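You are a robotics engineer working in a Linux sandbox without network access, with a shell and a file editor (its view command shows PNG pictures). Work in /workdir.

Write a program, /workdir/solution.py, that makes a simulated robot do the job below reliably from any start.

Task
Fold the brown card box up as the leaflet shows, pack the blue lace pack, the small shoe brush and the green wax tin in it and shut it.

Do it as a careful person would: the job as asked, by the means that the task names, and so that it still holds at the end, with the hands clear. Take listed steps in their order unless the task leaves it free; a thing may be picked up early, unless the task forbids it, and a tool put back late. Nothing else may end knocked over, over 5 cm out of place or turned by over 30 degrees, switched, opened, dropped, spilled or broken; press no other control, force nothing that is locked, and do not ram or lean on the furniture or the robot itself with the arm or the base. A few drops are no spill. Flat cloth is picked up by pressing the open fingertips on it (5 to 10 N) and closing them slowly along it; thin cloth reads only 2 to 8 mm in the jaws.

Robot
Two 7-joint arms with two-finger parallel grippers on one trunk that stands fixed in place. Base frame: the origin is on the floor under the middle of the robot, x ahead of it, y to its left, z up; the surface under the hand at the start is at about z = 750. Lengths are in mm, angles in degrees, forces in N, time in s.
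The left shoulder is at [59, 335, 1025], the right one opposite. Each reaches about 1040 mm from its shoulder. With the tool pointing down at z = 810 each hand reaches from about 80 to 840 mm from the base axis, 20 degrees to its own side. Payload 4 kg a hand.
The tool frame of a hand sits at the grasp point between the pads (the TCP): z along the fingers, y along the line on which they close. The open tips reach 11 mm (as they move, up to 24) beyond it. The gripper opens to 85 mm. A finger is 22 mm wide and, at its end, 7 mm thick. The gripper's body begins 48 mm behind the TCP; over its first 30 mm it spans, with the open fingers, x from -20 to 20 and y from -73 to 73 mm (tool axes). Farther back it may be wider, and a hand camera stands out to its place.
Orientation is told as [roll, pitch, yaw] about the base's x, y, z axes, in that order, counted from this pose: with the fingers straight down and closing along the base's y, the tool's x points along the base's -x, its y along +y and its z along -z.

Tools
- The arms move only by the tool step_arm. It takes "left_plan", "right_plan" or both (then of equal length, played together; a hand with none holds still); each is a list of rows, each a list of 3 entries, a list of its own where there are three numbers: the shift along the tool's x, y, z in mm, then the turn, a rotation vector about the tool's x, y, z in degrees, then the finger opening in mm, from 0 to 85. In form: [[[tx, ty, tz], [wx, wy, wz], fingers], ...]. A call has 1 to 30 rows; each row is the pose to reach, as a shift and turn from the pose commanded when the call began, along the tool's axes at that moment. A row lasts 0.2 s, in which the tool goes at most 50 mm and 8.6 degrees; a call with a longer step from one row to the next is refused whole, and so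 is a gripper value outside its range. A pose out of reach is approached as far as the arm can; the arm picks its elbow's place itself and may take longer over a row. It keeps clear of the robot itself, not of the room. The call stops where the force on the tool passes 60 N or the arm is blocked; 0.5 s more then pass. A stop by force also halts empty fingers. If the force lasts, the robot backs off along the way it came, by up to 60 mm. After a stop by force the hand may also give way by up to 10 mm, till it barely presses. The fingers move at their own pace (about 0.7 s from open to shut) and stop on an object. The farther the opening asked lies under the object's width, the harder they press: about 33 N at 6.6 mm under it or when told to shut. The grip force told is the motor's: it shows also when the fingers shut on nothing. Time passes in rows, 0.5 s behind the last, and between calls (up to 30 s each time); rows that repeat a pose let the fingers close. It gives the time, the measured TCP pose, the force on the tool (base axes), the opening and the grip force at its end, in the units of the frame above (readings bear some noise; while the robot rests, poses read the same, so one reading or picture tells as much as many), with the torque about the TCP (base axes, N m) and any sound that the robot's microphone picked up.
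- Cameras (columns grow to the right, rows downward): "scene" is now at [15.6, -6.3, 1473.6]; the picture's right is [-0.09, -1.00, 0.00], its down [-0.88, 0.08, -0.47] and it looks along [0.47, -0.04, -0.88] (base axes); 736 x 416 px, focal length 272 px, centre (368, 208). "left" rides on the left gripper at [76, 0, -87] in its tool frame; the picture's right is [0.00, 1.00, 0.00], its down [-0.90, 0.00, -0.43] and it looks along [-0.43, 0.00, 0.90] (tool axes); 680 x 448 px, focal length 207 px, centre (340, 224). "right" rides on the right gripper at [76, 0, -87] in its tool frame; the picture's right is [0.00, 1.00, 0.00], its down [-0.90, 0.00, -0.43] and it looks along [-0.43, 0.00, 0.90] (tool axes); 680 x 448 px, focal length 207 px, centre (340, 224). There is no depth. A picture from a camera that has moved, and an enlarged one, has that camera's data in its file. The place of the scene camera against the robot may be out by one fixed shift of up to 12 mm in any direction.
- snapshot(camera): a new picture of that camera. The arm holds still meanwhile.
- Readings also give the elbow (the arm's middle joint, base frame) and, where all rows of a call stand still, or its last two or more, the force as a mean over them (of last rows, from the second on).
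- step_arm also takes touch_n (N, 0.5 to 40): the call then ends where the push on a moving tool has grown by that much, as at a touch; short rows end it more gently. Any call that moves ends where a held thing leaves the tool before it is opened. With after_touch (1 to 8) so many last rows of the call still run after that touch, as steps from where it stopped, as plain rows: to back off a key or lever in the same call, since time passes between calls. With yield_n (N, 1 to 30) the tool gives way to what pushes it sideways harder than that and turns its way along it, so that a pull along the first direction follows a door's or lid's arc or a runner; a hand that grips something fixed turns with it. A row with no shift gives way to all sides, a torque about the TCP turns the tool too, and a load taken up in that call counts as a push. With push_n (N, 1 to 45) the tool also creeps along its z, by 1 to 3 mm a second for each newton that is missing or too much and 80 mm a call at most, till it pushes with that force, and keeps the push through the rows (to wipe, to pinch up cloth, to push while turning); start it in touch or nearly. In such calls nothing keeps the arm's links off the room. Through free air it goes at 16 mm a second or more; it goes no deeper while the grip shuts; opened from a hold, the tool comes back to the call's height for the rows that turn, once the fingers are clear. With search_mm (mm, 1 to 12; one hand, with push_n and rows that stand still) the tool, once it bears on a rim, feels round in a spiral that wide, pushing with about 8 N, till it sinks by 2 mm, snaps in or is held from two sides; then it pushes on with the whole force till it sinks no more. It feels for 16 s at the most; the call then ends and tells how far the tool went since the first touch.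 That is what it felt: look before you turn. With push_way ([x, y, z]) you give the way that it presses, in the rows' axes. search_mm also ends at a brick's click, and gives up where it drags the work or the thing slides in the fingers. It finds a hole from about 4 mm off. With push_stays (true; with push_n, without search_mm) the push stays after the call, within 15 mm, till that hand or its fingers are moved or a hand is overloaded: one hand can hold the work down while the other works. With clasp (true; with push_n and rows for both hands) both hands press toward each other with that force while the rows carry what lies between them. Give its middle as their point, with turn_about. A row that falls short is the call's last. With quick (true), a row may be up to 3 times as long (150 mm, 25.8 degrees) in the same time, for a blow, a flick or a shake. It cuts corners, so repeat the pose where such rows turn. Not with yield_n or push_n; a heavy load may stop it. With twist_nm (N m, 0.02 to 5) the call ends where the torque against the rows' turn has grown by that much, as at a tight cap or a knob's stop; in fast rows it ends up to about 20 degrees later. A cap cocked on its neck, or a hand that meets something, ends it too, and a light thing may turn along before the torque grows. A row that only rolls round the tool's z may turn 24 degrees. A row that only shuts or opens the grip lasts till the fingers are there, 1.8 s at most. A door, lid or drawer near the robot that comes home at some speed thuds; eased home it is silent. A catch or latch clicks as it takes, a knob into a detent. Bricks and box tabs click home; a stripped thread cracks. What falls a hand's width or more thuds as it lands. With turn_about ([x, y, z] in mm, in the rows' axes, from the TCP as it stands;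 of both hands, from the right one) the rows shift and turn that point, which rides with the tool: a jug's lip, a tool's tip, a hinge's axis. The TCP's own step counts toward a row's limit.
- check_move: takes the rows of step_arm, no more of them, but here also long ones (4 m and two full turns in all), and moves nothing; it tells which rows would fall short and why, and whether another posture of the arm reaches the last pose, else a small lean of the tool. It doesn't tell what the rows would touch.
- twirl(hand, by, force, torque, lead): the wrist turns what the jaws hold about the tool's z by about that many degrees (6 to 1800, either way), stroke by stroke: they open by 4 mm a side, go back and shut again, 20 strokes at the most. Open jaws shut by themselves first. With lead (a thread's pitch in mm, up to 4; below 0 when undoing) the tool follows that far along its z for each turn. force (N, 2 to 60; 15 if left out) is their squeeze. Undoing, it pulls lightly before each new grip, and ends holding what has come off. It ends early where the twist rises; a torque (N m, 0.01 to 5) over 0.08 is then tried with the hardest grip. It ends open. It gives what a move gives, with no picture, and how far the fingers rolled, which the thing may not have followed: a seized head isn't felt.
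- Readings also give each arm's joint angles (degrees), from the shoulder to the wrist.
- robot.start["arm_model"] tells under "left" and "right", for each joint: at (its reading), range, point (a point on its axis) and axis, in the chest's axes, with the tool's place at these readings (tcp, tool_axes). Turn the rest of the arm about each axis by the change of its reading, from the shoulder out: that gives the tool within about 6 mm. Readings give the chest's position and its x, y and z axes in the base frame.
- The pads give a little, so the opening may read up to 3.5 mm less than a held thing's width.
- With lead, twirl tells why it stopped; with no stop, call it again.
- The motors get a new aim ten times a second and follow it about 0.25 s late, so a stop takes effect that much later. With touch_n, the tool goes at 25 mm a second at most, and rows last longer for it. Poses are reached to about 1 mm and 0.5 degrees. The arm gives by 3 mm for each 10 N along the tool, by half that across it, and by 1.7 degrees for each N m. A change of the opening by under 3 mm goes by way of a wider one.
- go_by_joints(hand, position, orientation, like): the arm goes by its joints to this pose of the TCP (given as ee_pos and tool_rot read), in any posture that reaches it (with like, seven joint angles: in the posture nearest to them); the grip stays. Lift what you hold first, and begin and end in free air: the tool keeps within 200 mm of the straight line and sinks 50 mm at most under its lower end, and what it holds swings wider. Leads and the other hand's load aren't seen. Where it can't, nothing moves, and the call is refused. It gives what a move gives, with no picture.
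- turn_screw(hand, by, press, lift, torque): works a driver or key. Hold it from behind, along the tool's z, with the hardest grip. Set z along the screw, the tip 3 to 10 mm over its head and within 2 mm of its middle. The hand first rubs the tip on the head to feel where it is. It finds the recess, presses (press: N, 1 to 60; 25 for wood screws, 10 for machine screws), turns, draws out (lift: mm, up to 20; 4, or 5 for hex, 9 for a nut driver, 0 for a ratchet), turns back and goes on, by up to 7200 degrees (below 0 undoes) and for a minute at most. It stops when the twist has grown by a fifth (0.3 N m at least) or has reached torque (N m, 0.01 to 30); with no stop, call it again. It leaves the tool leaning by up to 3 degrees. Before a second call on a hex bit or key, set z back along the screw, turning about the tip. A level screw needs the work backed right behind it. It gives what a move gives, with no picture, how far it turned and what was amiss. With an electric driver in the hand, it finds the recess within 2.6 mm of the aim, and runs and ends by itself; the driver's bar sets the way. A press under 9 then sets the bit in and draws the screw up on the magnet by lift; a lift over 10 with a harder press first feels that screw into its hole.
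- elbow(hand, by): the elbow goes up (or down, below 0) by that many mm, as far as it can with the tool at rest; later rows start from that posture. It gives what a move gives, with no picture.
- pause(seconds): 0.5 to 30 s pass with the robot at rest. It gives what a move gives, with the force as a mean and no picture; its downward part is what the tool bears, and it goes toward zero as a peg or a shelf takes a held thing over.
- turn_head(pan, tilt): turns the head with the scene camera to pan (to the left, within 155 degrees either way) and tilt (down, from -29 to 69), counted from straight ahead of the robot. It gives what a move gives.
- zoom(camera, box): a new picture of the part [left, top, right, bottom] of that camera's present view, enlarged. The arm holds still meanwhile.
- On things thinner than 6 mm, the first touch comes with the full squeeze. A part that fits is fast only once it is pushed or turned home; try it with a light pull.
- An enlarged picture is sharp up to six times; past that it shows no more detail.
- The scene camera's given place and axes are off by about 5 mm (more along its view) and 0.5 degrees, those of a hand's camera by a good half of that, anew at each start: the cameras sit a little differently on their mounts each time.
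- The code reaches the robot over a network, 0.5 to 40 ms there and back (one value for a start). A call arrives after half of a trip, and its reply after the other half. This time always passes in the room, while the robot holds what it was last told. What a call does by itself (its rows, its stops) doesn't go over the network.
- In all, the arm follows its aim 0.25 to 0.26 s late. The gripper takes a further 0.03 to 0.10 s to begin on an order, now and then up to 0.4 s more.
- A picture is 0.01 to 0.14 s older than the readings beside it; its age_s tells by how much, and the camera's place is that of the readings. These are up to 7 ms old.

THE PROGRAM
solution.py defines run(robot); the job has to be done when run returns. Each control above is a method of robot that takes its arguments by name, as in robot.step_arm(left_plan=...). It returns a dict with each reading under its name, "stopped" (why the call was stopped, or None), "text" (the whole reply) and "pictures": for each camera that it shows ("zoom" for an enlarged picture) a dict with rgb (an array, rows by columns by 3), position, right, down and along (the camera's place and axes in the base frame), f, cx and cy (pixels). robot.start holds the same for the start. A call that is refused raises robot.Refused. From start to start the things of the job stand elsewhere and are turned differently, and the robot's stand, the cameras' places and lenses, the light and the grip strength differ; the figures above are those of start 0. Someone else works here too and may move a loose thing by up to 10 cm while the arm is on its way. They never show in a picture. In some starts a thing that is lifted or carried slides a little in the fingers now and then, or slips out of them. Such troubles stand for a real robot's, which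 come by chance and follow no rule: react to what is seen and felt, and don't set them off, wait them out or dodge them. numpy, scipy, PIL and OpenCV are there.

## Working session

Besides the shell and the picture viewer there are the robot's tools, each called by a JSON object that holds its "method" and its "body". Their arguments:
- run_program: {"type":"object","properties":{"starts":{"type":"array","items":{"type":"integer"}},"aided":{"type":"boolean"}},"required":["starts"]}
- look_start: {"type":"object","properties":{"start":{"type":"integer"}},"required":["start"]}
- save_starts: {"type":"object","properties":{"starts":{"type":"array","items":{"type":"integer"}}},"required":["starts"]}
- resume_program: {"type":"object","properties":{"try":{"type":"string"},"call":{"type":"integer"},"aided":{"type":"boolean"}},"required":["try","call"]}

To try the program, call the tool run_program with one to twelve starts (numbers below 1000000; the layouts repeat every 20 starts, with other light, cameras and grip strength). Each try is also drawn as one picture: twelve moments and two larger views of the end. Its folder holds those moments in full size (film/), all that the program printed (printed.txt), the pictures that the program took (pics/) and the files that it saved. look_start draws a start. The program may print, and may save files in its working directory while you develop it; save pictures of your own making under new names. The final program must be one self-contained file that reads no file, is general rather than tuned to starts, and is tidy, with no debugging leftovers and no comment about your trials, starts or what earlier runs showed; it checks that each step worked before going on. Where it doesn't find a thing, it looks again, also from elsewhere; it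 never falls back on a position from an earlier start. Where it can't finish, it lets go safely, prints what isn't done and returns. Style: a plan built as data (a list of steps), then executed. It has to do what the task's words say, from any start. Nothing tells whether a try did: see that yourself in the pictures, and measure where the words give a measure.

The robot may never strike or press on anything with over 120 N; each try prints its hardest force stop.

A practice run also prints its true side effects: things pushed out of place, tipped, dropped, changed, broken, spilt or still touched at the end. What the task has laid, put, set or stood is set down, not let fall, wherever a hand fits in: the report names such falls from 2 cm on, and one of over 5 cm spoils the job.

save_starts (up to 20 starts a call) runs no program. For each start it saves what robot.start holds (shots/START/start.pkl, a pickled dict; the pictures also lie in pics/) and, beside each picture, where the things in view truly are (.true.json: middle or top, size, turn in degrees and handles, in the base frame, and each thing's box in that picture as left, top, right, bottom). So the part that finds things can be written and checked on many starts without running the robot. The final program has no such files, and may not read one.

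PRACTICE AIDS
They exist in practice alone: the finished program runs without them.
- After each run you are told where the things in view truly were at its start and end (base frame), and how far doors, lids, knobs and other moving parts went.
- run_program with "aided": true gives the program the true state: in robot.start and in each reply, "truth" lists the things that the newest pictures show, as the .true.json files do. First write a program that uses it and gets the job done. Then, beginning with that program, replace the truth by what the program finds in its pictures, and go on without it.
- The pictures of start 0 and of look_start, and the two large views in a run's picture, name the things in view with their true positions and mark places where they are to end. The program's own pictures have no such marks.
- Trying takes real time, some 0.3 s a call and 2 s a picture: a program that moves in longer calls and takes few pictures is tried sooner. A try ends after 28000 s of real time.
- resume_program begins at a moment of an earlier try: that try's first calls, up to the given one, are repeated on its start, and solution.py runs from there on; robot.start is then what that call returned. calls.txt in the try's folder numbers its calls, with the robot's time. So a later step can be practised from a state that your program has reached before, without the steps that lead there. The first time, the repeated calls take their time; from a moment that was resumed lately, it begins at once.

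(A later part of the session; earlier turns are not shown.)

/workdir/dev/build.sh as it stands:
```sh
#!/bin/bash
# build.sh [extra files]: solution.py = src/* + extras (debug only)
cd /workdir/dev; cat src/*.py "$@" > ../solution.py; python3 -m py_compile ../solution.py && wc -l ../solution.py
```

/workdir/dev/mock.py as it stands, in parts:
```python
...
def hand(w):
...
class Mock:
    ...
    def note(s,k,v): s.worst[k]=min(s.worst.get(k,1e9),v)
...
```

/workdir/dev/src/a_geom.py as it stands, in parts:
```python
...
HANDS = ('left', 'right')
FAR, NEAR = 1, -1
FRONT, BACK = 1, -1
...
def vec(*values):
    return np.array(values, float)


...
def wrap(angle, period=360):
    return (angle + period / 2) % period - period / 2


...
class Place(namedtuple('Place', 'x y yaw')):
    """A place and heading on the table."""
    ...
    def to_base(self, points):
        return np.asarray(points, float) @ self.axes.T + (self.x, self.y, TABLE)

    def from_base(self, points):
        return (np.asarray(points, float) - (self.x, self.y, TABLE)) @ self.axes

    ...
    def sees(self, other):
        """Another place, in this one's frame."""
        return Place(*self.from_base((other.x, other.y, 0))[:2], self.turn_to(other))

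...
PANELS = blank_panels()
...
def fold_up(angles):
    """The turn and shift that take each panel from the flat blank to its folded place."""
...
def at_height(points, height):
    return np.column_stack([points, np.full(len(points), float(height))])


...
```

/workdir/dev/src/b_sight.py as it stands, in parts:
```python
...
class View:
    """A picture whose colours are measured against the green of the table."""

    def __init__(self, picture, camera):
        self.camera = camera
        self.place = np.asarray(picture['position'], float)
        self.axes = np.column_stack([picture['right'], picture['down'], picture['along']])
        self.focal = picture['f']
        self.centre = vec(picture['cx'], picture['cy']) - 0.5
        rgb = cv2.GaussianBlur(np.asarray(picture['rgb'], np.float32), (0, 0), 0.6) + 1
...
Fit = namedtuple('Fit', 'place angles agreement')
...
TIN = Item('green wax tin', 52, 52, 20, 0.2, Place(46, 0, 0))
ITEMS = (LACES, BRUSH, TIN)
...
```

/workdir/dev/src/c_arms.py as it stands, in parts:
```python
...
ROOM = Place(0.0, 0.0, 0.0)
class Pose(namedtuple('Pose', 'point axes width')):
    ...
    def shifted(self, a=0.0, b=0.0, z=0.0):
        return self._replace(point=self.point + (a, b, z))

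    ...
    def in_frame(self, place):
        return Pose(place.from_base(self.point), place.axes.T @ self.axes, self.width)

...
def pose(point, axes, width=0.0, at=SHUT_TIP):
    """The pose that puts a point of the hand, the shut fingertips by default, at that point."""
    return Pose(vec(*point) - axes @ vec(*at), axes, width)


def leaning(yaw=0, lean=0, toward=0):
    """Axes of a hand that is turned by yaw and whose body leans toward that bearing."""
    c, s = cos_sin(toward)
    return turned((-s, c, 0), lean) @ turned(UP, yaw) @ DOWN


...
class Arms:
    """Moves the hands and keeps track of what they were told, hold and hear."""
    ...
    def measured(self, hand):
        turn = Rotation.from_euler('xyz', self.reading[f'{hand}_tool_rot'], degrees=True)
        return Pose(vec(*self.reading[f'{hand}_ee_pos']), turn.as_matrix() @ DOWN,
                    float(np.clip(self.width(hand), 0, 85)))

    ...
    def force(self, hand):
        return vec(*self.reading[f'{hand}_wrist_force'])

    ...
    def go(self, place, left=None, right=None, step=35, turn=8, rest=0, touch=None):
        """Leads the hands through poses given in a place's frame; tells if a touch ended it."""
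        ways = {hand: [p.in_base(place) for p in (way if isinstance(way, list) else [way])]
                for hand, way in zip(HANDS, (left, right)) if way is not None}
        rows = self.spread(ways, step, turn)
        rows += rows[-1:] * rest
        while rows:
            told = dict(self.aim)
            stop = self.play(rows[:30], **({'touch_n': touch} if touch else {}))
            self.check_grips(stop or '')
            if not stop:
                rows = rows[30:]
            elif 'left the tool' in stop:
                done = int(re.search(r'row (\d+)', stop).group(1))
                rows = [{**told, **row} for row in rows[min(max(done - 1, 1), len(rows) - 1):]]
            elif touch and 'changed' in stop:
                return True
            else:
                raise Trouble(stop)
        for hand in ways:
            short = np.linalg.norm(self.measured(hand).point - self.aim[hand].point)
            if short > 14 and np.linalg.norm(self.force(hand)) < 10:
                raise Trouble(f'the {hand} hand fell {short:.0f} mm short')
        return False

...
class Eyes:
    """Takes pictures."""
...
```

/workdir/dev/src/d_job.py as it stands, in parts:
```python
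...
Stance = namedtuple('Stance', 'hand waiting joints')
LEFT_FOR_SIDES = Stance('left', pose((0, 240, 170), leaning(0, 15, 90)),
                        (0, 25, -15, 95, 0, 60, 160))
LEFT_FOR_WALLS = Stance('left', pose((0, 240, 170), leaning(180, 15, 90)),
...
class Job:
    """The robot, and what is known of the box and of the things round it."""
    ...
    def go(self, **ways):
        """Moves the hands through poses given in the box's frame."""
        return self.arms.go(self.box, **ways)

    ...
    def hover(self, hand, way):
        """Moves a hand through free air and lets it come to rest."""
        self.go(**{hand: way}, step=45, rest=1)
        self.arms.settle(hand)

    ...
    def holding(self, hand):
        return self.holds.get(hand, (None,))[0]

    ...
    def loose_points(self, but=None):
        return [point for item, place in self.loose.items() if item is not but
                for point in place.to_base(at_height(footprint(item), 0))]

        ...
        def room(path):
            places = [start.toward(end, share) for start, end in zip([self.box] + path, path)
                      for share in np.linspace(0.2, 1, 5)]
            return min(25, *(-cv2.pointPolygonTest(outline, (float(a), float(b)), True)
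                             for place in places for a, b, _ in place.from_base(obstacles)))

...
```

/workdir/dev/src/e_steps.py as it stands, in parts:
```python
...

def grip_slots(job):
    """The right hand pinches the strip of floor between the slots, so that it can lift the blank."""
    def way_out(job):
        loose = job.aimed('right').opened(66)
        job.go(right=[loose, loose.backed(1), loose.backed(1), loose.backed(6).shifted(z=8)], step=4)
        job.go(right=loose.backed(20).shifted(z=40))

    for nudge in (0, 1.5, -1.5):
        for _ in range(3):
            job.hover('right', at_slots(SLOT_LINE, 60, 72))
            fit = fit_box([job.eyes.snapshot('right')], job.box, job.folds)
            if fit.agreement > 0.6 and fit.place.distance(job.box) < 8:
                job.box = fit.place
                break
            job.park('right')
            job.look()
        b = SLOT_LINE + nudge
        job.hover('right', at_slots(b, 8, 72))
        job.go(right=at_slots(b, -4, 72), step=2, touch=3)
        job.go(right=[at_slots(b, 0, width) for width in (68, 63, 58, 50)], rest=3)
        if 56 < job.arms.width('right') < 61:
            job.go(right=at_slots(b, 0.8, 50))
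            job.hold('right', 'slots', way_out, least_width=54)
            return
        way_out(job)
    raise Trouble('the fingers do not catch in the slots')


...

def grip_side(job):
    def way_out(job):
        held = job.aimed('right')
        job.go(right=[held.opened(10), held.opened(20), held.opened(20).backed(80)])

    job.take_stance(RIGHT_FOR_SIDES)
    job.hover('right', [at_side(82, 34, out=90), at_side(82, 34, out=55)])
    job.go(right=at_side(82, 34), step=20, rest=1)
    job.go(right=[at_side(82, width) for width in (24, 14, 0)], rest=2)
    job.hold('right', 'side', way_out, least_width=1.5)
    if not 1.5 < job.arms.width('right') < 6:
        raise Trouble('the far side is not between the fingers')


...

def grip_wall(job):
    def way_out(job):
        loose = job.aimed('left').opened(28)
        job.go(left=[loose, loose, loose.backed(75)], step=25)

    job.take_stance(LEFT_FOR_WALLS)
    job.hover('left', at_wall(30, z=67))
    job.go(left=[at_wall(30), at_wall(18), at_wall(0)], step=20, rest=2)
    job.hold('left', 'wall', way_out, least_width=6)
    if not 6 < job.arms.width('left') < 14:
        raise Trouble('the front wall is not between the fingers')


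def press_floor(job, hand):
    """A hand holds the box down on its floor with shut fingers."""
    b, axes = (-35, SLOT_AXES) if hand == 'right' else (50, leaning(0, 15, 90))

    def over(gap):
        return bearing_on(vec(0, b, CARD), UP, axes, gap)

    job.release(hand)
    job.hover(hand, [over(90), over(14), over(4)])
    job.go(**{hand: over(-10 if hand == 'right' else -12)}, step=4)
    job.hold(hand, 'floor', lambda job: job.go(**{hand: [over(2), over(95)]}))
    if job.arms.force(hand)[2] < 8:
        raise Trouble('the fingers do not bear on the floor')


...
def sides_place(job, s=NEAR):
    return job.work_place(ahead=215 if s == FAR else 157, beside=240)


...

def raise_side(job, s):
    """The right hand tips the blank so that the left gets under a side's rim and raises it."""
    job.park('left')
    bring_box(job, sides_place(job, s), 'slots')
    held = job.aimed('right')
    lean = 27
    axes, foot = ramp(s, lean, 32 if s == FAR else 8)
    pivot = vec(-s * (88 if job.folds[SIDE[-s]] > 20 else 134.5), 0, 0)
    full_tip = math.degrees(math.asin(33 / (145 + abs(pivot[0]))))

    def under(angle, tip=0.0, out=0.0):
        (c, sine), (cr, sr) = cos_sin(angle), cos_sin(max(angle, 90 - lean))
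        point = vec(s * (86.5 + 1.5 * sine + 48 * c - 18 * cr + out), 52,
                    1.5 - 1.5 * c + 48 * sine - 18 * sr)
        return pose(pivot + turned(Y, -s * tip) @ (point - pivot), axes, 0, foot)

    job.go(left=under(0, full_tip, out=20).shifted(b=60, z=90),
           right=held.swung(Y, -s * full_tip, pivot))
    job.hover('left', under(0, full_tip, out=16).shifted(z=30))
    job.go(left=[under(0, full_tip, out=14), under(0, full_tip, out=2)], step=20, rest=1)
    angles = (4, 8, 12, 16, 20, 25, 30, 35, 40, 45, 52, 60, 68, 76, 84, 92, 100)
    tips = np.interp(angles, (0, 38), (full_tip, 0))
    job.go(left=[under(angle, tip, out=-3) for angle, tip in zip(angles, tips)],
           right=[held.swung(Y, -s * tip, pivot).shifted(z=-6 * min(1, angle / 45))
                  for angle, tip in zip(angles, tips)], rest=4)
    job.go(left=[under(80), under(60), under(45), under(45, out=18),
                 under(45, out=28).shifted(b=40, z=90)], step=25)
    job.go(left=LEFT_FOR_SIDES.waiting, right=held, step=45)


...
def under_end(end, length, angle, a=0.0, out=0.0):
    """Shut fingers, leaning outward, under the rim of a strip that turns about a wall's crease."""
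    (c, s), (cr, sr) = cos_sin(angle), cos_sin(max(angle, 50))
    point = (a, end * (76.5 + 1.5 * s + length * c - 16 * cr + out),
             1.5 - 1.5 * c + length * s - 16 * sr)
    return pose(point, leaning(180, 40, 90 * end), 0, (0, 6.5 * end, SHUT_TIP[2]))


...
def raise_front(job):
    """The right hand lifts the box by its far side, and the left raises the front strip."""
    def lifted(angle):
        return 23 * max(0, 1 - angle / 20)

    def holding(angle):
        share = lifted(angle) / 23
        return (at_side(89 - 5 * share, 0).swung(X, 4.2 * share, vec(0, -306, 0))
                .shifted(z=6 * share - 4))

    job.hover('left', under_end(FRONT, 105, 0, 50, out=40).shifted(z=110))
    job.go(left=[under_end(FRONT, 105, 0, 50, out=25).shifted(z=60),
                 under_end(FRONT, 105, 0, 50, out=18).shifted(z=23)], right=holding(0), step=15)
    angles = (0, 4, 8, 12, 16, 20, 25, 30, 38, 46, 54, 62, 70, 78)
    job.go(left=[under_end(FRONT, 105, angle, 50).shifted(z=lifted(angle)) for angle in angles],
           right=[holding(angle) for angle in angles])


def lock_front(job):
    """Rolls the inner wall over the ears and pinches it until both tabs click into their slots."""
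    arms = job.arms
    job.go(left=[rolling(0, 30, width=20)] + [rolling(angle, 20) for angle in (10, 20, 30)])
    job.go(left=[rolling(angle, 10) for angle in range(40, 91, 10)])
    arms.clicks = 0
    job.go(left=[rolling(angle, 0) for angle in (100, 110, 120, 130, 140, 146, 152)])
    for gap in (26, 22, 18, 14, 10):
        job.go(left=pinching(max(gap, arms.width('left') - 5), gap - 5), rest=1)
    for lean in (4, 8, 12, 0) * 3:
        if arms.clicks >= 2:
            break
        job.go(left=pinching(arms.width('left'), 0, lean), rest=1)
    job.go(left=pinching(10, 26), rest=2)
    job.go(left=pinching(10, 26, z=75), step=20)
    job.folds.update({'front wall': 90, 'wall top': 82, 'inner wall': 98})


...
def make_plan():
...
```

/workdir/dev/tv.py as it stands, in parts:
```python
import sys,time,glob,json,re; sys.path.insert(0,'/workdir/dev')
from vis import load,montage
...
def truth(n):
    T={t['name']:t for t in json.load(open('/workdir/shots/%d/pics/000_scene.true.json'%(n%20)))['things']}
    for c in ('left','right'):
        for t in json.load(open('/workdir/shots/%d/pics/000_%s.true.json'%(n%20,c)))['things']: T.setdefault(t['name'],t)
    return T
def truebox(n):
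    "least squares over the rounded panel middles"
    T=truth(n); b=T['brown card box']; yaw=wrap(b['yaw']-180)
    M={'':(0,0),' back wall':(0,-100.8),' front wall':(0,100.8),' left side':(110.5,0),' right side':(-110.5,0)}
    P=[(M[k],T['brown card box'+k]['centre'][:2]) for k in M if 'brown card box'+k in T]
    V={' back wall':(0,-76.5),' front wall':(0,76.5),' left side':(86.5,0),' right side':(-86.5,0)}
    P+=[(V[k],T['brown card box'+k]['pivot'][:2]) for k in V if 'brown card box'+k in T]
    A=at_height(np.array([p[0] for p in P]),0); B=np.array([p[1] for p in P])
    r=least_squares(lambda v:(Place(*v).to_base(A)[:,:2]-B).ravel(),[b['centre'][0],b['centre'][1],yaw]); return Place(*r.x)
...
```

```bash
cd /workdir/dev; cat > dry2.py <<'E'
"dry run of the whole program with stubbed vision: python3 dry2.py [-v] layouts..."
import sys,os,inspect,glob; sys.path.insert(0,'/workdir/dev')
exec(open('/workdir/dev/tv.py').read())
for f in sorted(glob.glob('/workdir/dev/src/[c-z]*.py')): exec(open(f).read())
import mock as M
from matplotlib_free import *
E
cat > dry2.py <<'E'
"dry run of the whole program with stubbed vision: python3 dry2.py [-v] layouts..."
import sys,os,inspect,glob; sys.path.insert(0,'/workdir/dev')
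exec(open('/workdir/dev/tv.py').read())
for f in sorted(glob.glob('/workdir/dev/src/[c-z]*.py')): exec(open(f).read())
import mock as M
VERB='-v' in sys.argv
FOOT={0:(655,-2),3:(640,0),5:(690,0),9:(660,0),10:(575,0),12:(745,0),14:(620,0),15:(640,0),19:(568,0)}
def callers():
    f=sys._getframe(1); o=[]
    while f: o.append(f.f_code.co_name); f=f.f_back
    return o
class W: pass
def width(s,hand):
    c=callers()[1]
    if c=='measured': return s.reading[hand+'_width']
    return {'grip_slots':58,'grip_side':3,'grip_wall':10,'bend_in':3,'check_grips':99,'lock_front':15}.get(c) or W.item.width-1
Arms.width=width
Arms.force=lambda s,hand: vec(0,0,20*(callers()[1] in('press_floor','shut')))
Eyes.snapshot=lambda s,n:None; Eyes.face_table=lambda s:None; Eyes.zoom_on_box=lambda s,*a:None; Eyes.zoom=lambda s,*a:None
def fit_box(views,place,angles,*a,**k): return Fit(place,angles,1)
def leaflet_foot(v): return W.foot
def find_blank(job): return W.box
def find_item(v,item,ground,low,high): return (1,W.items[item]) if item in W.items else (0,Place(0,0,0))
def look(job,**r):
    for k in r:
        k=k.replace('_',' ')
        job.folds[k]=(47 if W.step.startswith('raise') else 82) if 'side' in k else 85 if 'ear' in k else 88 if 'wing' in k else {'back wall':39,'flap':53,'lid':90}[k]
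        if k=='back wall': job.folds['lid']=3
Job.look=look
Job.see_packed=lambda job,*its:{i:i.spot for i in its if i not in W.items}
_lf=lock_front
def lock_front(job): _lf(job); job.arms.clicks=2
_pu=pick_up
def pick_up(job,item):
    W.item=item; r=_pu(job,item); W.items.pop(item); return r
def panel_points(folds):
    out=[]
    for name,(axes,shift) in fold_up(folds).items():
        o=PANELS[name].outline.astype('f4'); lo,hi=o.min(0),o.max(0)
        if name not in PP: PP[name]=at_height(np.array([(a,b) for a in np.linspace(lo[0],hi[0],int((hi[0]-lo[0])/6)+2) for b in np.linspace(lo[1],hi[1],int((hi[1]-lo[1])/6)+2) if cv2.pointPolygonTest(o,(float(a),float(b)),True)>-.5]),1.5)
        out.append(PP[name]@axes.T+shift)
    return np.vstack(out)
PP={}
class Mk(M.Mock):
    key=None
    def check(s):
        M.Mock.check(s); job=s.job; c=callers()
        for h in s.arm:
            p,R=s.pose[h]; C=p+M.hand(s.w[h])@R.T; H=h[0].upper()
            L=W.leaf.from_base(C); k=(np.abs(L[:,1])<225)&(L[:,2]<280)
            if k.any(): s.note('leaf',((0.73*L[k,2]-L[k,0])*0.81).min())
            k=C[:,1]<-715
            if k.any(): s.note('shoe',C[k,2].min()-860)
            for it,pl in W.items.items():
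                if it is W.item and 'pick_up' in c: continue
                q=np.abs(pl.from_base(C)-(0,0,10))-(it.length/2,it.width/2,11)
                s.note('item',np.linalg.norm(np.maximum(q,0),axis=1).min())
            if job.box and h in s.moving and h not in job.holds and (set(c)&{'hover','park','swing','seek','packed','pack'}) and 'release' not in c and not (set(c)&{'grip_slots','press_floor','raise_side'} and 'hover' in c):
                key=tuple(job.folds.values())
                if key!=s.key: s.key=key; s.tree=M.cKDTree(panel_points(job.folds))
                d=s.tree.query(job.box.from_base(C),distance_upper_bound=60)[0].min()-1.5
                if W.step.split()[0] in('pack',) or 'hover' in c or 'swing' in c: s.note('box',min(d,99))
    def step_arm(s,left_plan=None,right_plan=None,**kw):
        s.moving=[h for h,p in (('left',left_plan),('right',right_plan)) if p]; assert len(left_plan or right_plan)<=30
        assert all(0<=r[2]<=85 for p in (left_plan,right_plan) if p for r in p)
        return M.Mock.step_arm(s,left_plan,right_plan)
    def go_by_joints(s,hand,**k): s.moving=[hand]; return M.Mock.go_by_joints(s,hand,**k)
LIM={'hh':12,'arm':25,'mast':20,'tab':4,'Lj':3,'Rj':3,'Lreach':-1,'Rreach':-1,'leaf':10,'wall':0,'item':4,'box':4,'shoe':10}
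for n in [int(a) for a in sys.argv[1:] if a!='-v']:
    T=truth(n); W.box=truebox(n); W.items={i:Place(*T[i.name]['centre'][:2],T[i.name]['yaw']*(i is not TIN)) for i in ITEMS}; W.item=None
    if 'leaflet' in T: L=T['leaflet']; W.leaf=Place(*Place(*L['centre'][:2],L['yaw']+90).to_base((-97,0,0))[:2],L['yaw']+90)
    else: W.leaf=Place(FOOT[n][0],-130,FOOT[n][1])
    F=W.leaf.to_base([(0,y,0) for y in (-210,210)]); ys=np.arange(-360,280,4.)
    W.foot=np.column_stack([np.interp(ys,F[:,1],F[:,0],835,835),ys])
    m=Mk(n); job=m.job=Job(m); out=[]
    for step in make_plan():
        W.step=step.name; step.act(job,*step.arguments)
        if step.check: step.check(job,*step.arguments)
        bad={k:v for k,v in m.worst.items() if v<LIM[k]}
        if VERB: print('%-28s t=%3.0f %4.0f %4.0f'%(step.name[:28],m.t,*job.box[:2]),' '.join('%s=%.0f'%kv for kv in m.worst.items() if kv[1]<LIM[kv[0]]+(25 if 'reach' not in kv[0] else 0)),[np.degrees(a.q).round().astype(int).tolist() for a in m.arm.values()] if bad else '')
        elif bad: out.append(step.name.replace('the ','')[:22]+':'+','.join('%s=%.0f'%kv for kv in bad.items()))
        m.worst={}
    print(n,'foot %.0f t=%.0f'%(W.foot[:,0].min(),m.t),' | '.join(out),flush=True)
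E
time python3 dry2.py -v 0
```

```text
find the blank and the thing t=  6  478 -141 Lj=11 
align the cameras            t= 19  478 -141 Lj=13 
raise the far side           t= 41  430 -140 Lj=7 Rj=20 hh=25 leaf=27 
raise the near side          t= 54  430 -140 Lj=18 mast=42 Rj=26 hh=25 
stand the sides upright      t= 97  430 -140 Lj=27 Rj=25 box=14 
fold the front ears in       t=125  430 -140 Rj=25 hh=26 
fold the back ears in        t=154  430 -140 Rj=11 wall=25 hh=20 
roll the front wall over int t=195  430 -140 wall=17 hh=13 item=3 box=15 [[28, 19, 9, 106, -22, 52, -6], [-66, 28, -73, 95, 12, 75, 83]]
raise the back wall          t=217  480  -70 box=19 
fold the near wing in        t=259  480  -70 Rj=10 hh=25 arm=36 
fold the far wing in         t=303  430  -70 Rj=18 hh=23 arm=32 
fold the flap in             t=318  430  -70  
pack the blue lace pack      t=340  430  -70 item=17 box=0 [[24, 6, 31, 105, -3, 70, 8], [-68, 35, -54, 95, -11, 76, 20]]
pack the small shoe brush    t=358  430  -70 box=5 
pack the green wax tin       t=376  430  -70 Lj=9 box=4 [[18, 6, 24, 105, -3, 70, 7], [-68, 35, -54, 95, -11, 76, 20]]
shut the lid                 t=412  430  -70 Lj=26 Rj=25 box=8 
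0 foot 648 t=412 
real	0m4.677s
user	0m4.683s
sys	0m0.072s
```

```bash
cd /workdir/dev; (python3 dry2.py 0 1 2 3 4 5 6 7 8 9 > /tmp/d1.txt &  python3 dry2.py 10 11 12 13 14 15 16 17 18 19 > /tmp/d2.txt; wait); cat /tmp/d1.txt /tmp/d2.txt | sed 's/| pack [a-z ]*:box=[0-9-]* / /g; s/| pack [a-z ]*:box=[0-9-]*$//'
```

```text
0 foot 648 t=412 roll front wall over i:item=3  
1 foot 635 t=414 raise far side:Lj=1 | fold back ears in:wall=-1 | roll front wall over i:item=0  
2 foot 688 t=414 raise far side:Lj=3 | raise near side:mast=-8  
3 foot 640 t=423 pack blue lace pack:box=0 
4 foot 581 t=416 stand sides upright:leaf=3  
5 foot 690 t=413 fold front ears in:wall=-2 | fold back ears in:wall=-5  
6 foot 579 t=418 stand sides upright:wall=-3,leaf=4 | fold front ears in:wall=-16 | fold back ears in:wall=-19  
7 foot 581 t=420 raise far side:Lj=3  
8 foot 596 t=417 pack blue lace pack:box=0 
9 foot 660 t=412 raise far side:Lj=0  
10 foot 575 t=416 find blank and things:wall=-50 | raise near side:wall=-1 | stand sides upright:wall=-29,leaf=-2 | fold front ears in:wall=-49 | fold back ears in:wall=-51 | roll front wall over i:wall=-0  | pack green wax tin:wall=-22,box=4 | shut lid:wall=-32
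11 foot 574 t=415 raise far side:Lj=0 | stand sides upright:leaf=3  
12 foot 745 t=412 raise near side:mast=8  
13 foot 650 t=416 raise far side:Lreach=-17,Lj=1,wall=-34 | raise near side:wall=-31 | stand sides upright:wall=-31 | fold front ears in:wall=-10 | roll front wall over i:item=2  
14 foot 620 t=415 raise near side:mast=13  
15 foot 640 t=417 raise far side:Lj=2 | roll front wall over i:item=0  
16 foot 647 t=412 raise far side:Lj=1,wall=-1 | raise near side:wall=-2 | stand sides upright:wall=-13 | fold front ears in:wall=-23 | fold back ears in:wall=-25 | roll front wall over i:item=3  
17 foot 585 t=415 raise far side:Lj=0  
18 foot 629 t=414 raise far side:Lj=1,wall=-29  
19 foot 568 t=420 find blank and things:wall=-26 | raise far side:Lj=2,wall=-46 | stand sides upright:leaf=-2  
```

```bash
cd /workdir/dev; python3 - <<'E'
s=open('src/e_steps.py').read()
s=s.replace("ahead=215 if s == FAR else 157, beside=240","ahead=215 if s == FAR else 168, beside=250")
s=s.replace('''    job.hover('left', under_end(FRONT, 105, 0, 50, out=40).shifted(z=110))
    job.go(left=[under_end(FRONT, 105, 0, 50, out=25).shifted(z=60),
                 under_end(FRONT, 105, 0, 50, out=18).shifted(z=23)], right=holding(0), step=15)
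    angles = (0, 4, 8, 12, 16, 20, 25, 30, 38, 46, 54, 62, 70, 78)
    job.go(left=[under_end(FRONT, 105, angle, 50).shifted(z=lifted(angle)) for angle in angles],
           right=[holding(angle) for angle in angles])
''','''    def room(a):
        beside = [abs(point[0] - a) for point in map(job.box.from_base, job.loose_points())
                  if point[1] < 250]
        return min([35] + beside)

    a = max((50, 20, -10, -40), key=room)
    job.hover('left', under_end(FRONT, 105, 0, a, out=40).shifted(z=110))
    job.go(left=[under_end(FRONT, 105, 0, a, out=25).shifted(z=60),
                 under_end(FRONT, 105, 0, a, out=18).shifted(z=23)], right=holding(0), step=15)
    angles = (0, 4, 8, 12, 16, 20, 25, 30, 38, 46, 54, 62, 70, 78)
    job.go(left=[under_end(FRONT, 105, angle, a).shifted(z=lifted(angle)) for angle in angles],
           right=[holding(angle) for angle in angles])
''')
open('src/e_steps.py','w').write(s)
s=open('src/d_job.py').read()
s=s.replace("pose((0, 240, 170), leaning(0, 15, 90))","pose((0, 240, 170), leaning(20, 15, 90))").replace("(0, 25, -15, 95, 0, 60, 160)","(0, 25, -15, 95, 0, 60, 140)")
open('src/d_job.py','w').write(s)
E
cat > debug.py <<'E'


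# ======== development logging only ========
import sys as _sys, time as _time, traceback as _tb
_log=open('log.txt','w')
def log(*a): print(*a,file=_log,flush=True)
def _f(v,n=0): return '['+' '.join('%.*f'%(n,x) for x in v)+']'
_SH={'back wall':'BW','far side':'SF','near side':'SN','far back ear':'EbF','near back ear':'EbN','far front ear':'EfF','near front ear':'EfN','front wall':'FW','wall top':'WT','inner wall':'IW','lid':'LID','flap':'FL','far wing':'WF','near wing':'WN'}
_TN={k:'brown card box '+{'flap':'lid flap','far wing':'left lid wing','near wing':'right lid wing'}.get(k,k.replace('far','left').replace('near','right')) for k in _SH}
class D: T={}; fresh={}; n=0; job=None; ey=0; fm=0; shots=False
_call=Arms.call
def _c(s,name,**k):
    D.n+=1; r=_call(s,name,**k)
    if 'truth' in r and r.get('pictures'): D.fresh={t['name']:t for t in r['truth']}; D.T.update(D.fresh)
    if r.get('stopped'): log('     stopped:',r['stopped'][:110])
    for l in re.findall(r'heard: .*',r.get('text','')): log('     '+l)
    if name in('step_arm','go_by_joints'):
        D.ey=max(D.ey,r['left_elbow'][1]); D.fm=max(D.fm,*(np.linalg.norm(r[h+'_wrist_force']) for h in HANDS))
        b=D.job.box or ROOM; f=_sys._getframe(1)
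        while f.f_code.co_name in('play','go','hover','swing','<lambda>'): f=f.f_back
        o=''
        for h in HANDS:
            if h+'_plan' in k or k.get('hand')==h or h in D.job.holds:
                o+=' %s%s F%s w%.1f'%(h[0].upper(),_f(s.measured(h).in_frame(b).tip),_f(s.force(h)@b.axes),s.width(h))
        log('   #%d %s t=%.0f%s e%.0f'%(D.n,f.f_code.co_name,r['time'],o,r['left_elbow'][1]),(_f(r[k['hand']+'_joint angles']) if 'hand' in k else ''))
    return r
Arms.call=_c
def _true_box():
    b=D.fresh.get('brown card box')
    return b and Place(b['centre'][0],b['centre'][1],wrap(b['yaw']-180))
def _state(job,tag,names=()):
    t=_true_box(); A={k:D.fresh[v]['now'] for k,v in _TN.items() if v in D.fresh}
    log('  @%d %s box%s err%s |'%(D.n,tag,_f(job.box),t and _f(job.box.sees(t),1)),' '.join('%s=%.0f/%s'%(_SH[k],job.folds[k],'%.0f'%A[k] if k in A else '?') for k in _SH if k in names or (k in A and abs(A[k]-job.folds[k])>4)))
    import json; json.dump({'box':list(job.box),'folds':job.folds,'true':A,'truebox':t and list(t),'mount':job.eyes.cameras['scene'].mount.tolist(),'names':list(names),'items':{i.name:D.fresh.get(i.name) for i in ITEMS}},open('look_%03d.json'%D.n,'w'))
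_fit=fit_box
def fit_box(*a,**k):
    D.fit=_fit(*a,**k); return D.fit
_look=Job.look
def _l(job,**r):
    t=_time.process_time()
    try: _look(job,**r)
    finally: _state(job,'look a%.2f %.1fs'%(D.fit.agreement,_time.process_time()-t),[k.replace('_',' ') for k in r])
Job.look=_l
_find=find_item
def find_item(view,item,*a):
    sc,p=_find(view,item,*a); t=D.T.get(item.name)
    log('     item',item.name[:5],'g%d s%.2f'%(a[0],sc),_f(p),t and _f((t['centre'][0]-p.x,t['centre'][1]-p.y,t['centre'][2]-750,wrap(t['yaw']-p.yaw,180)*(item is not TIN)))); return sc,p
Job.find_item=find_item
_co=carry_out
def carry_out(job,step):
    D.job=job; D.ey=D.fm=0; log('==',step.name,'#%d'%D.n)
    try: ok=_co(job,step)
    except Exception: log(_tb.format_exc()); raise
    log('== %s: %s t=%.0f elbow %.0f force %.0f'%('ok' if ok else 'FAILED',step.name,job.arms.reading['time'],D.ey,D.fm),'L',_f(job.arms.reading['left_joint angles']),'R',_f(job.arms.reading['right_joint angles'])); return ok
_print=print
def print(*a,**k):
    if 'file' not in k: log('  !!',*a)
    _print(*a,**k)
E
sed -i 's/^def log(\*a): print(/_print=print\ndef log(*a): _print(/; /^_print=print$/{x;s/^/x/;/xx/{x;d};x}' debug.py; grep -n "_print=" debug.py; ./build.sh debug.py;  (python3 dry2.py 1 4 10 13 15 > /tmp/d1.txt &  python3 dry2.py 0 2 11 16 19 > /tmp/d2.txt; wait); cat /tmp/d1.txt /tmp/d2.txt | sed 's/| pack [a-z ]*:box=[0-9-]* / /g; s/| pack [a-z ]*:box=[0-9-]*$//'
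```

```text
6:_print=print
56:_print=print
1726 ../solution.py
1 foot 635 t=414 pack blue lace pack:box=0 
4 foot 581 t=416 pack blue lace pack:box=0 
10 foot 575 t=416 find blank and things:wall=-50 | stand sides upright:wall=-14,leaf=7 | fold front ears in:wall=-35 | fold back ears in:wall=-38 | roll front wall over i:wall=-2  | pack green wax tin:wall=-19,box=4 | shut lid:wall=-30
13 foot 650 t=415 raise far side:Lj=0  
15 foot 640 t=417 pack blue lace pack:box=0 
0 foot 648 t=413 pack blue lace pack:box=0 
2 foot 688 t=414 raise near side:mast=-8  
11 foot 574 t=415 raise near side:mast=20  
16 foot 647 t=412 pack blue lace pack:box=0 
19 foot 568 t=420 find blank and things:wall=-26 | raise far side:Lj=1 | raise near side:mast=13 | stand sides upright:leaf=7  
```

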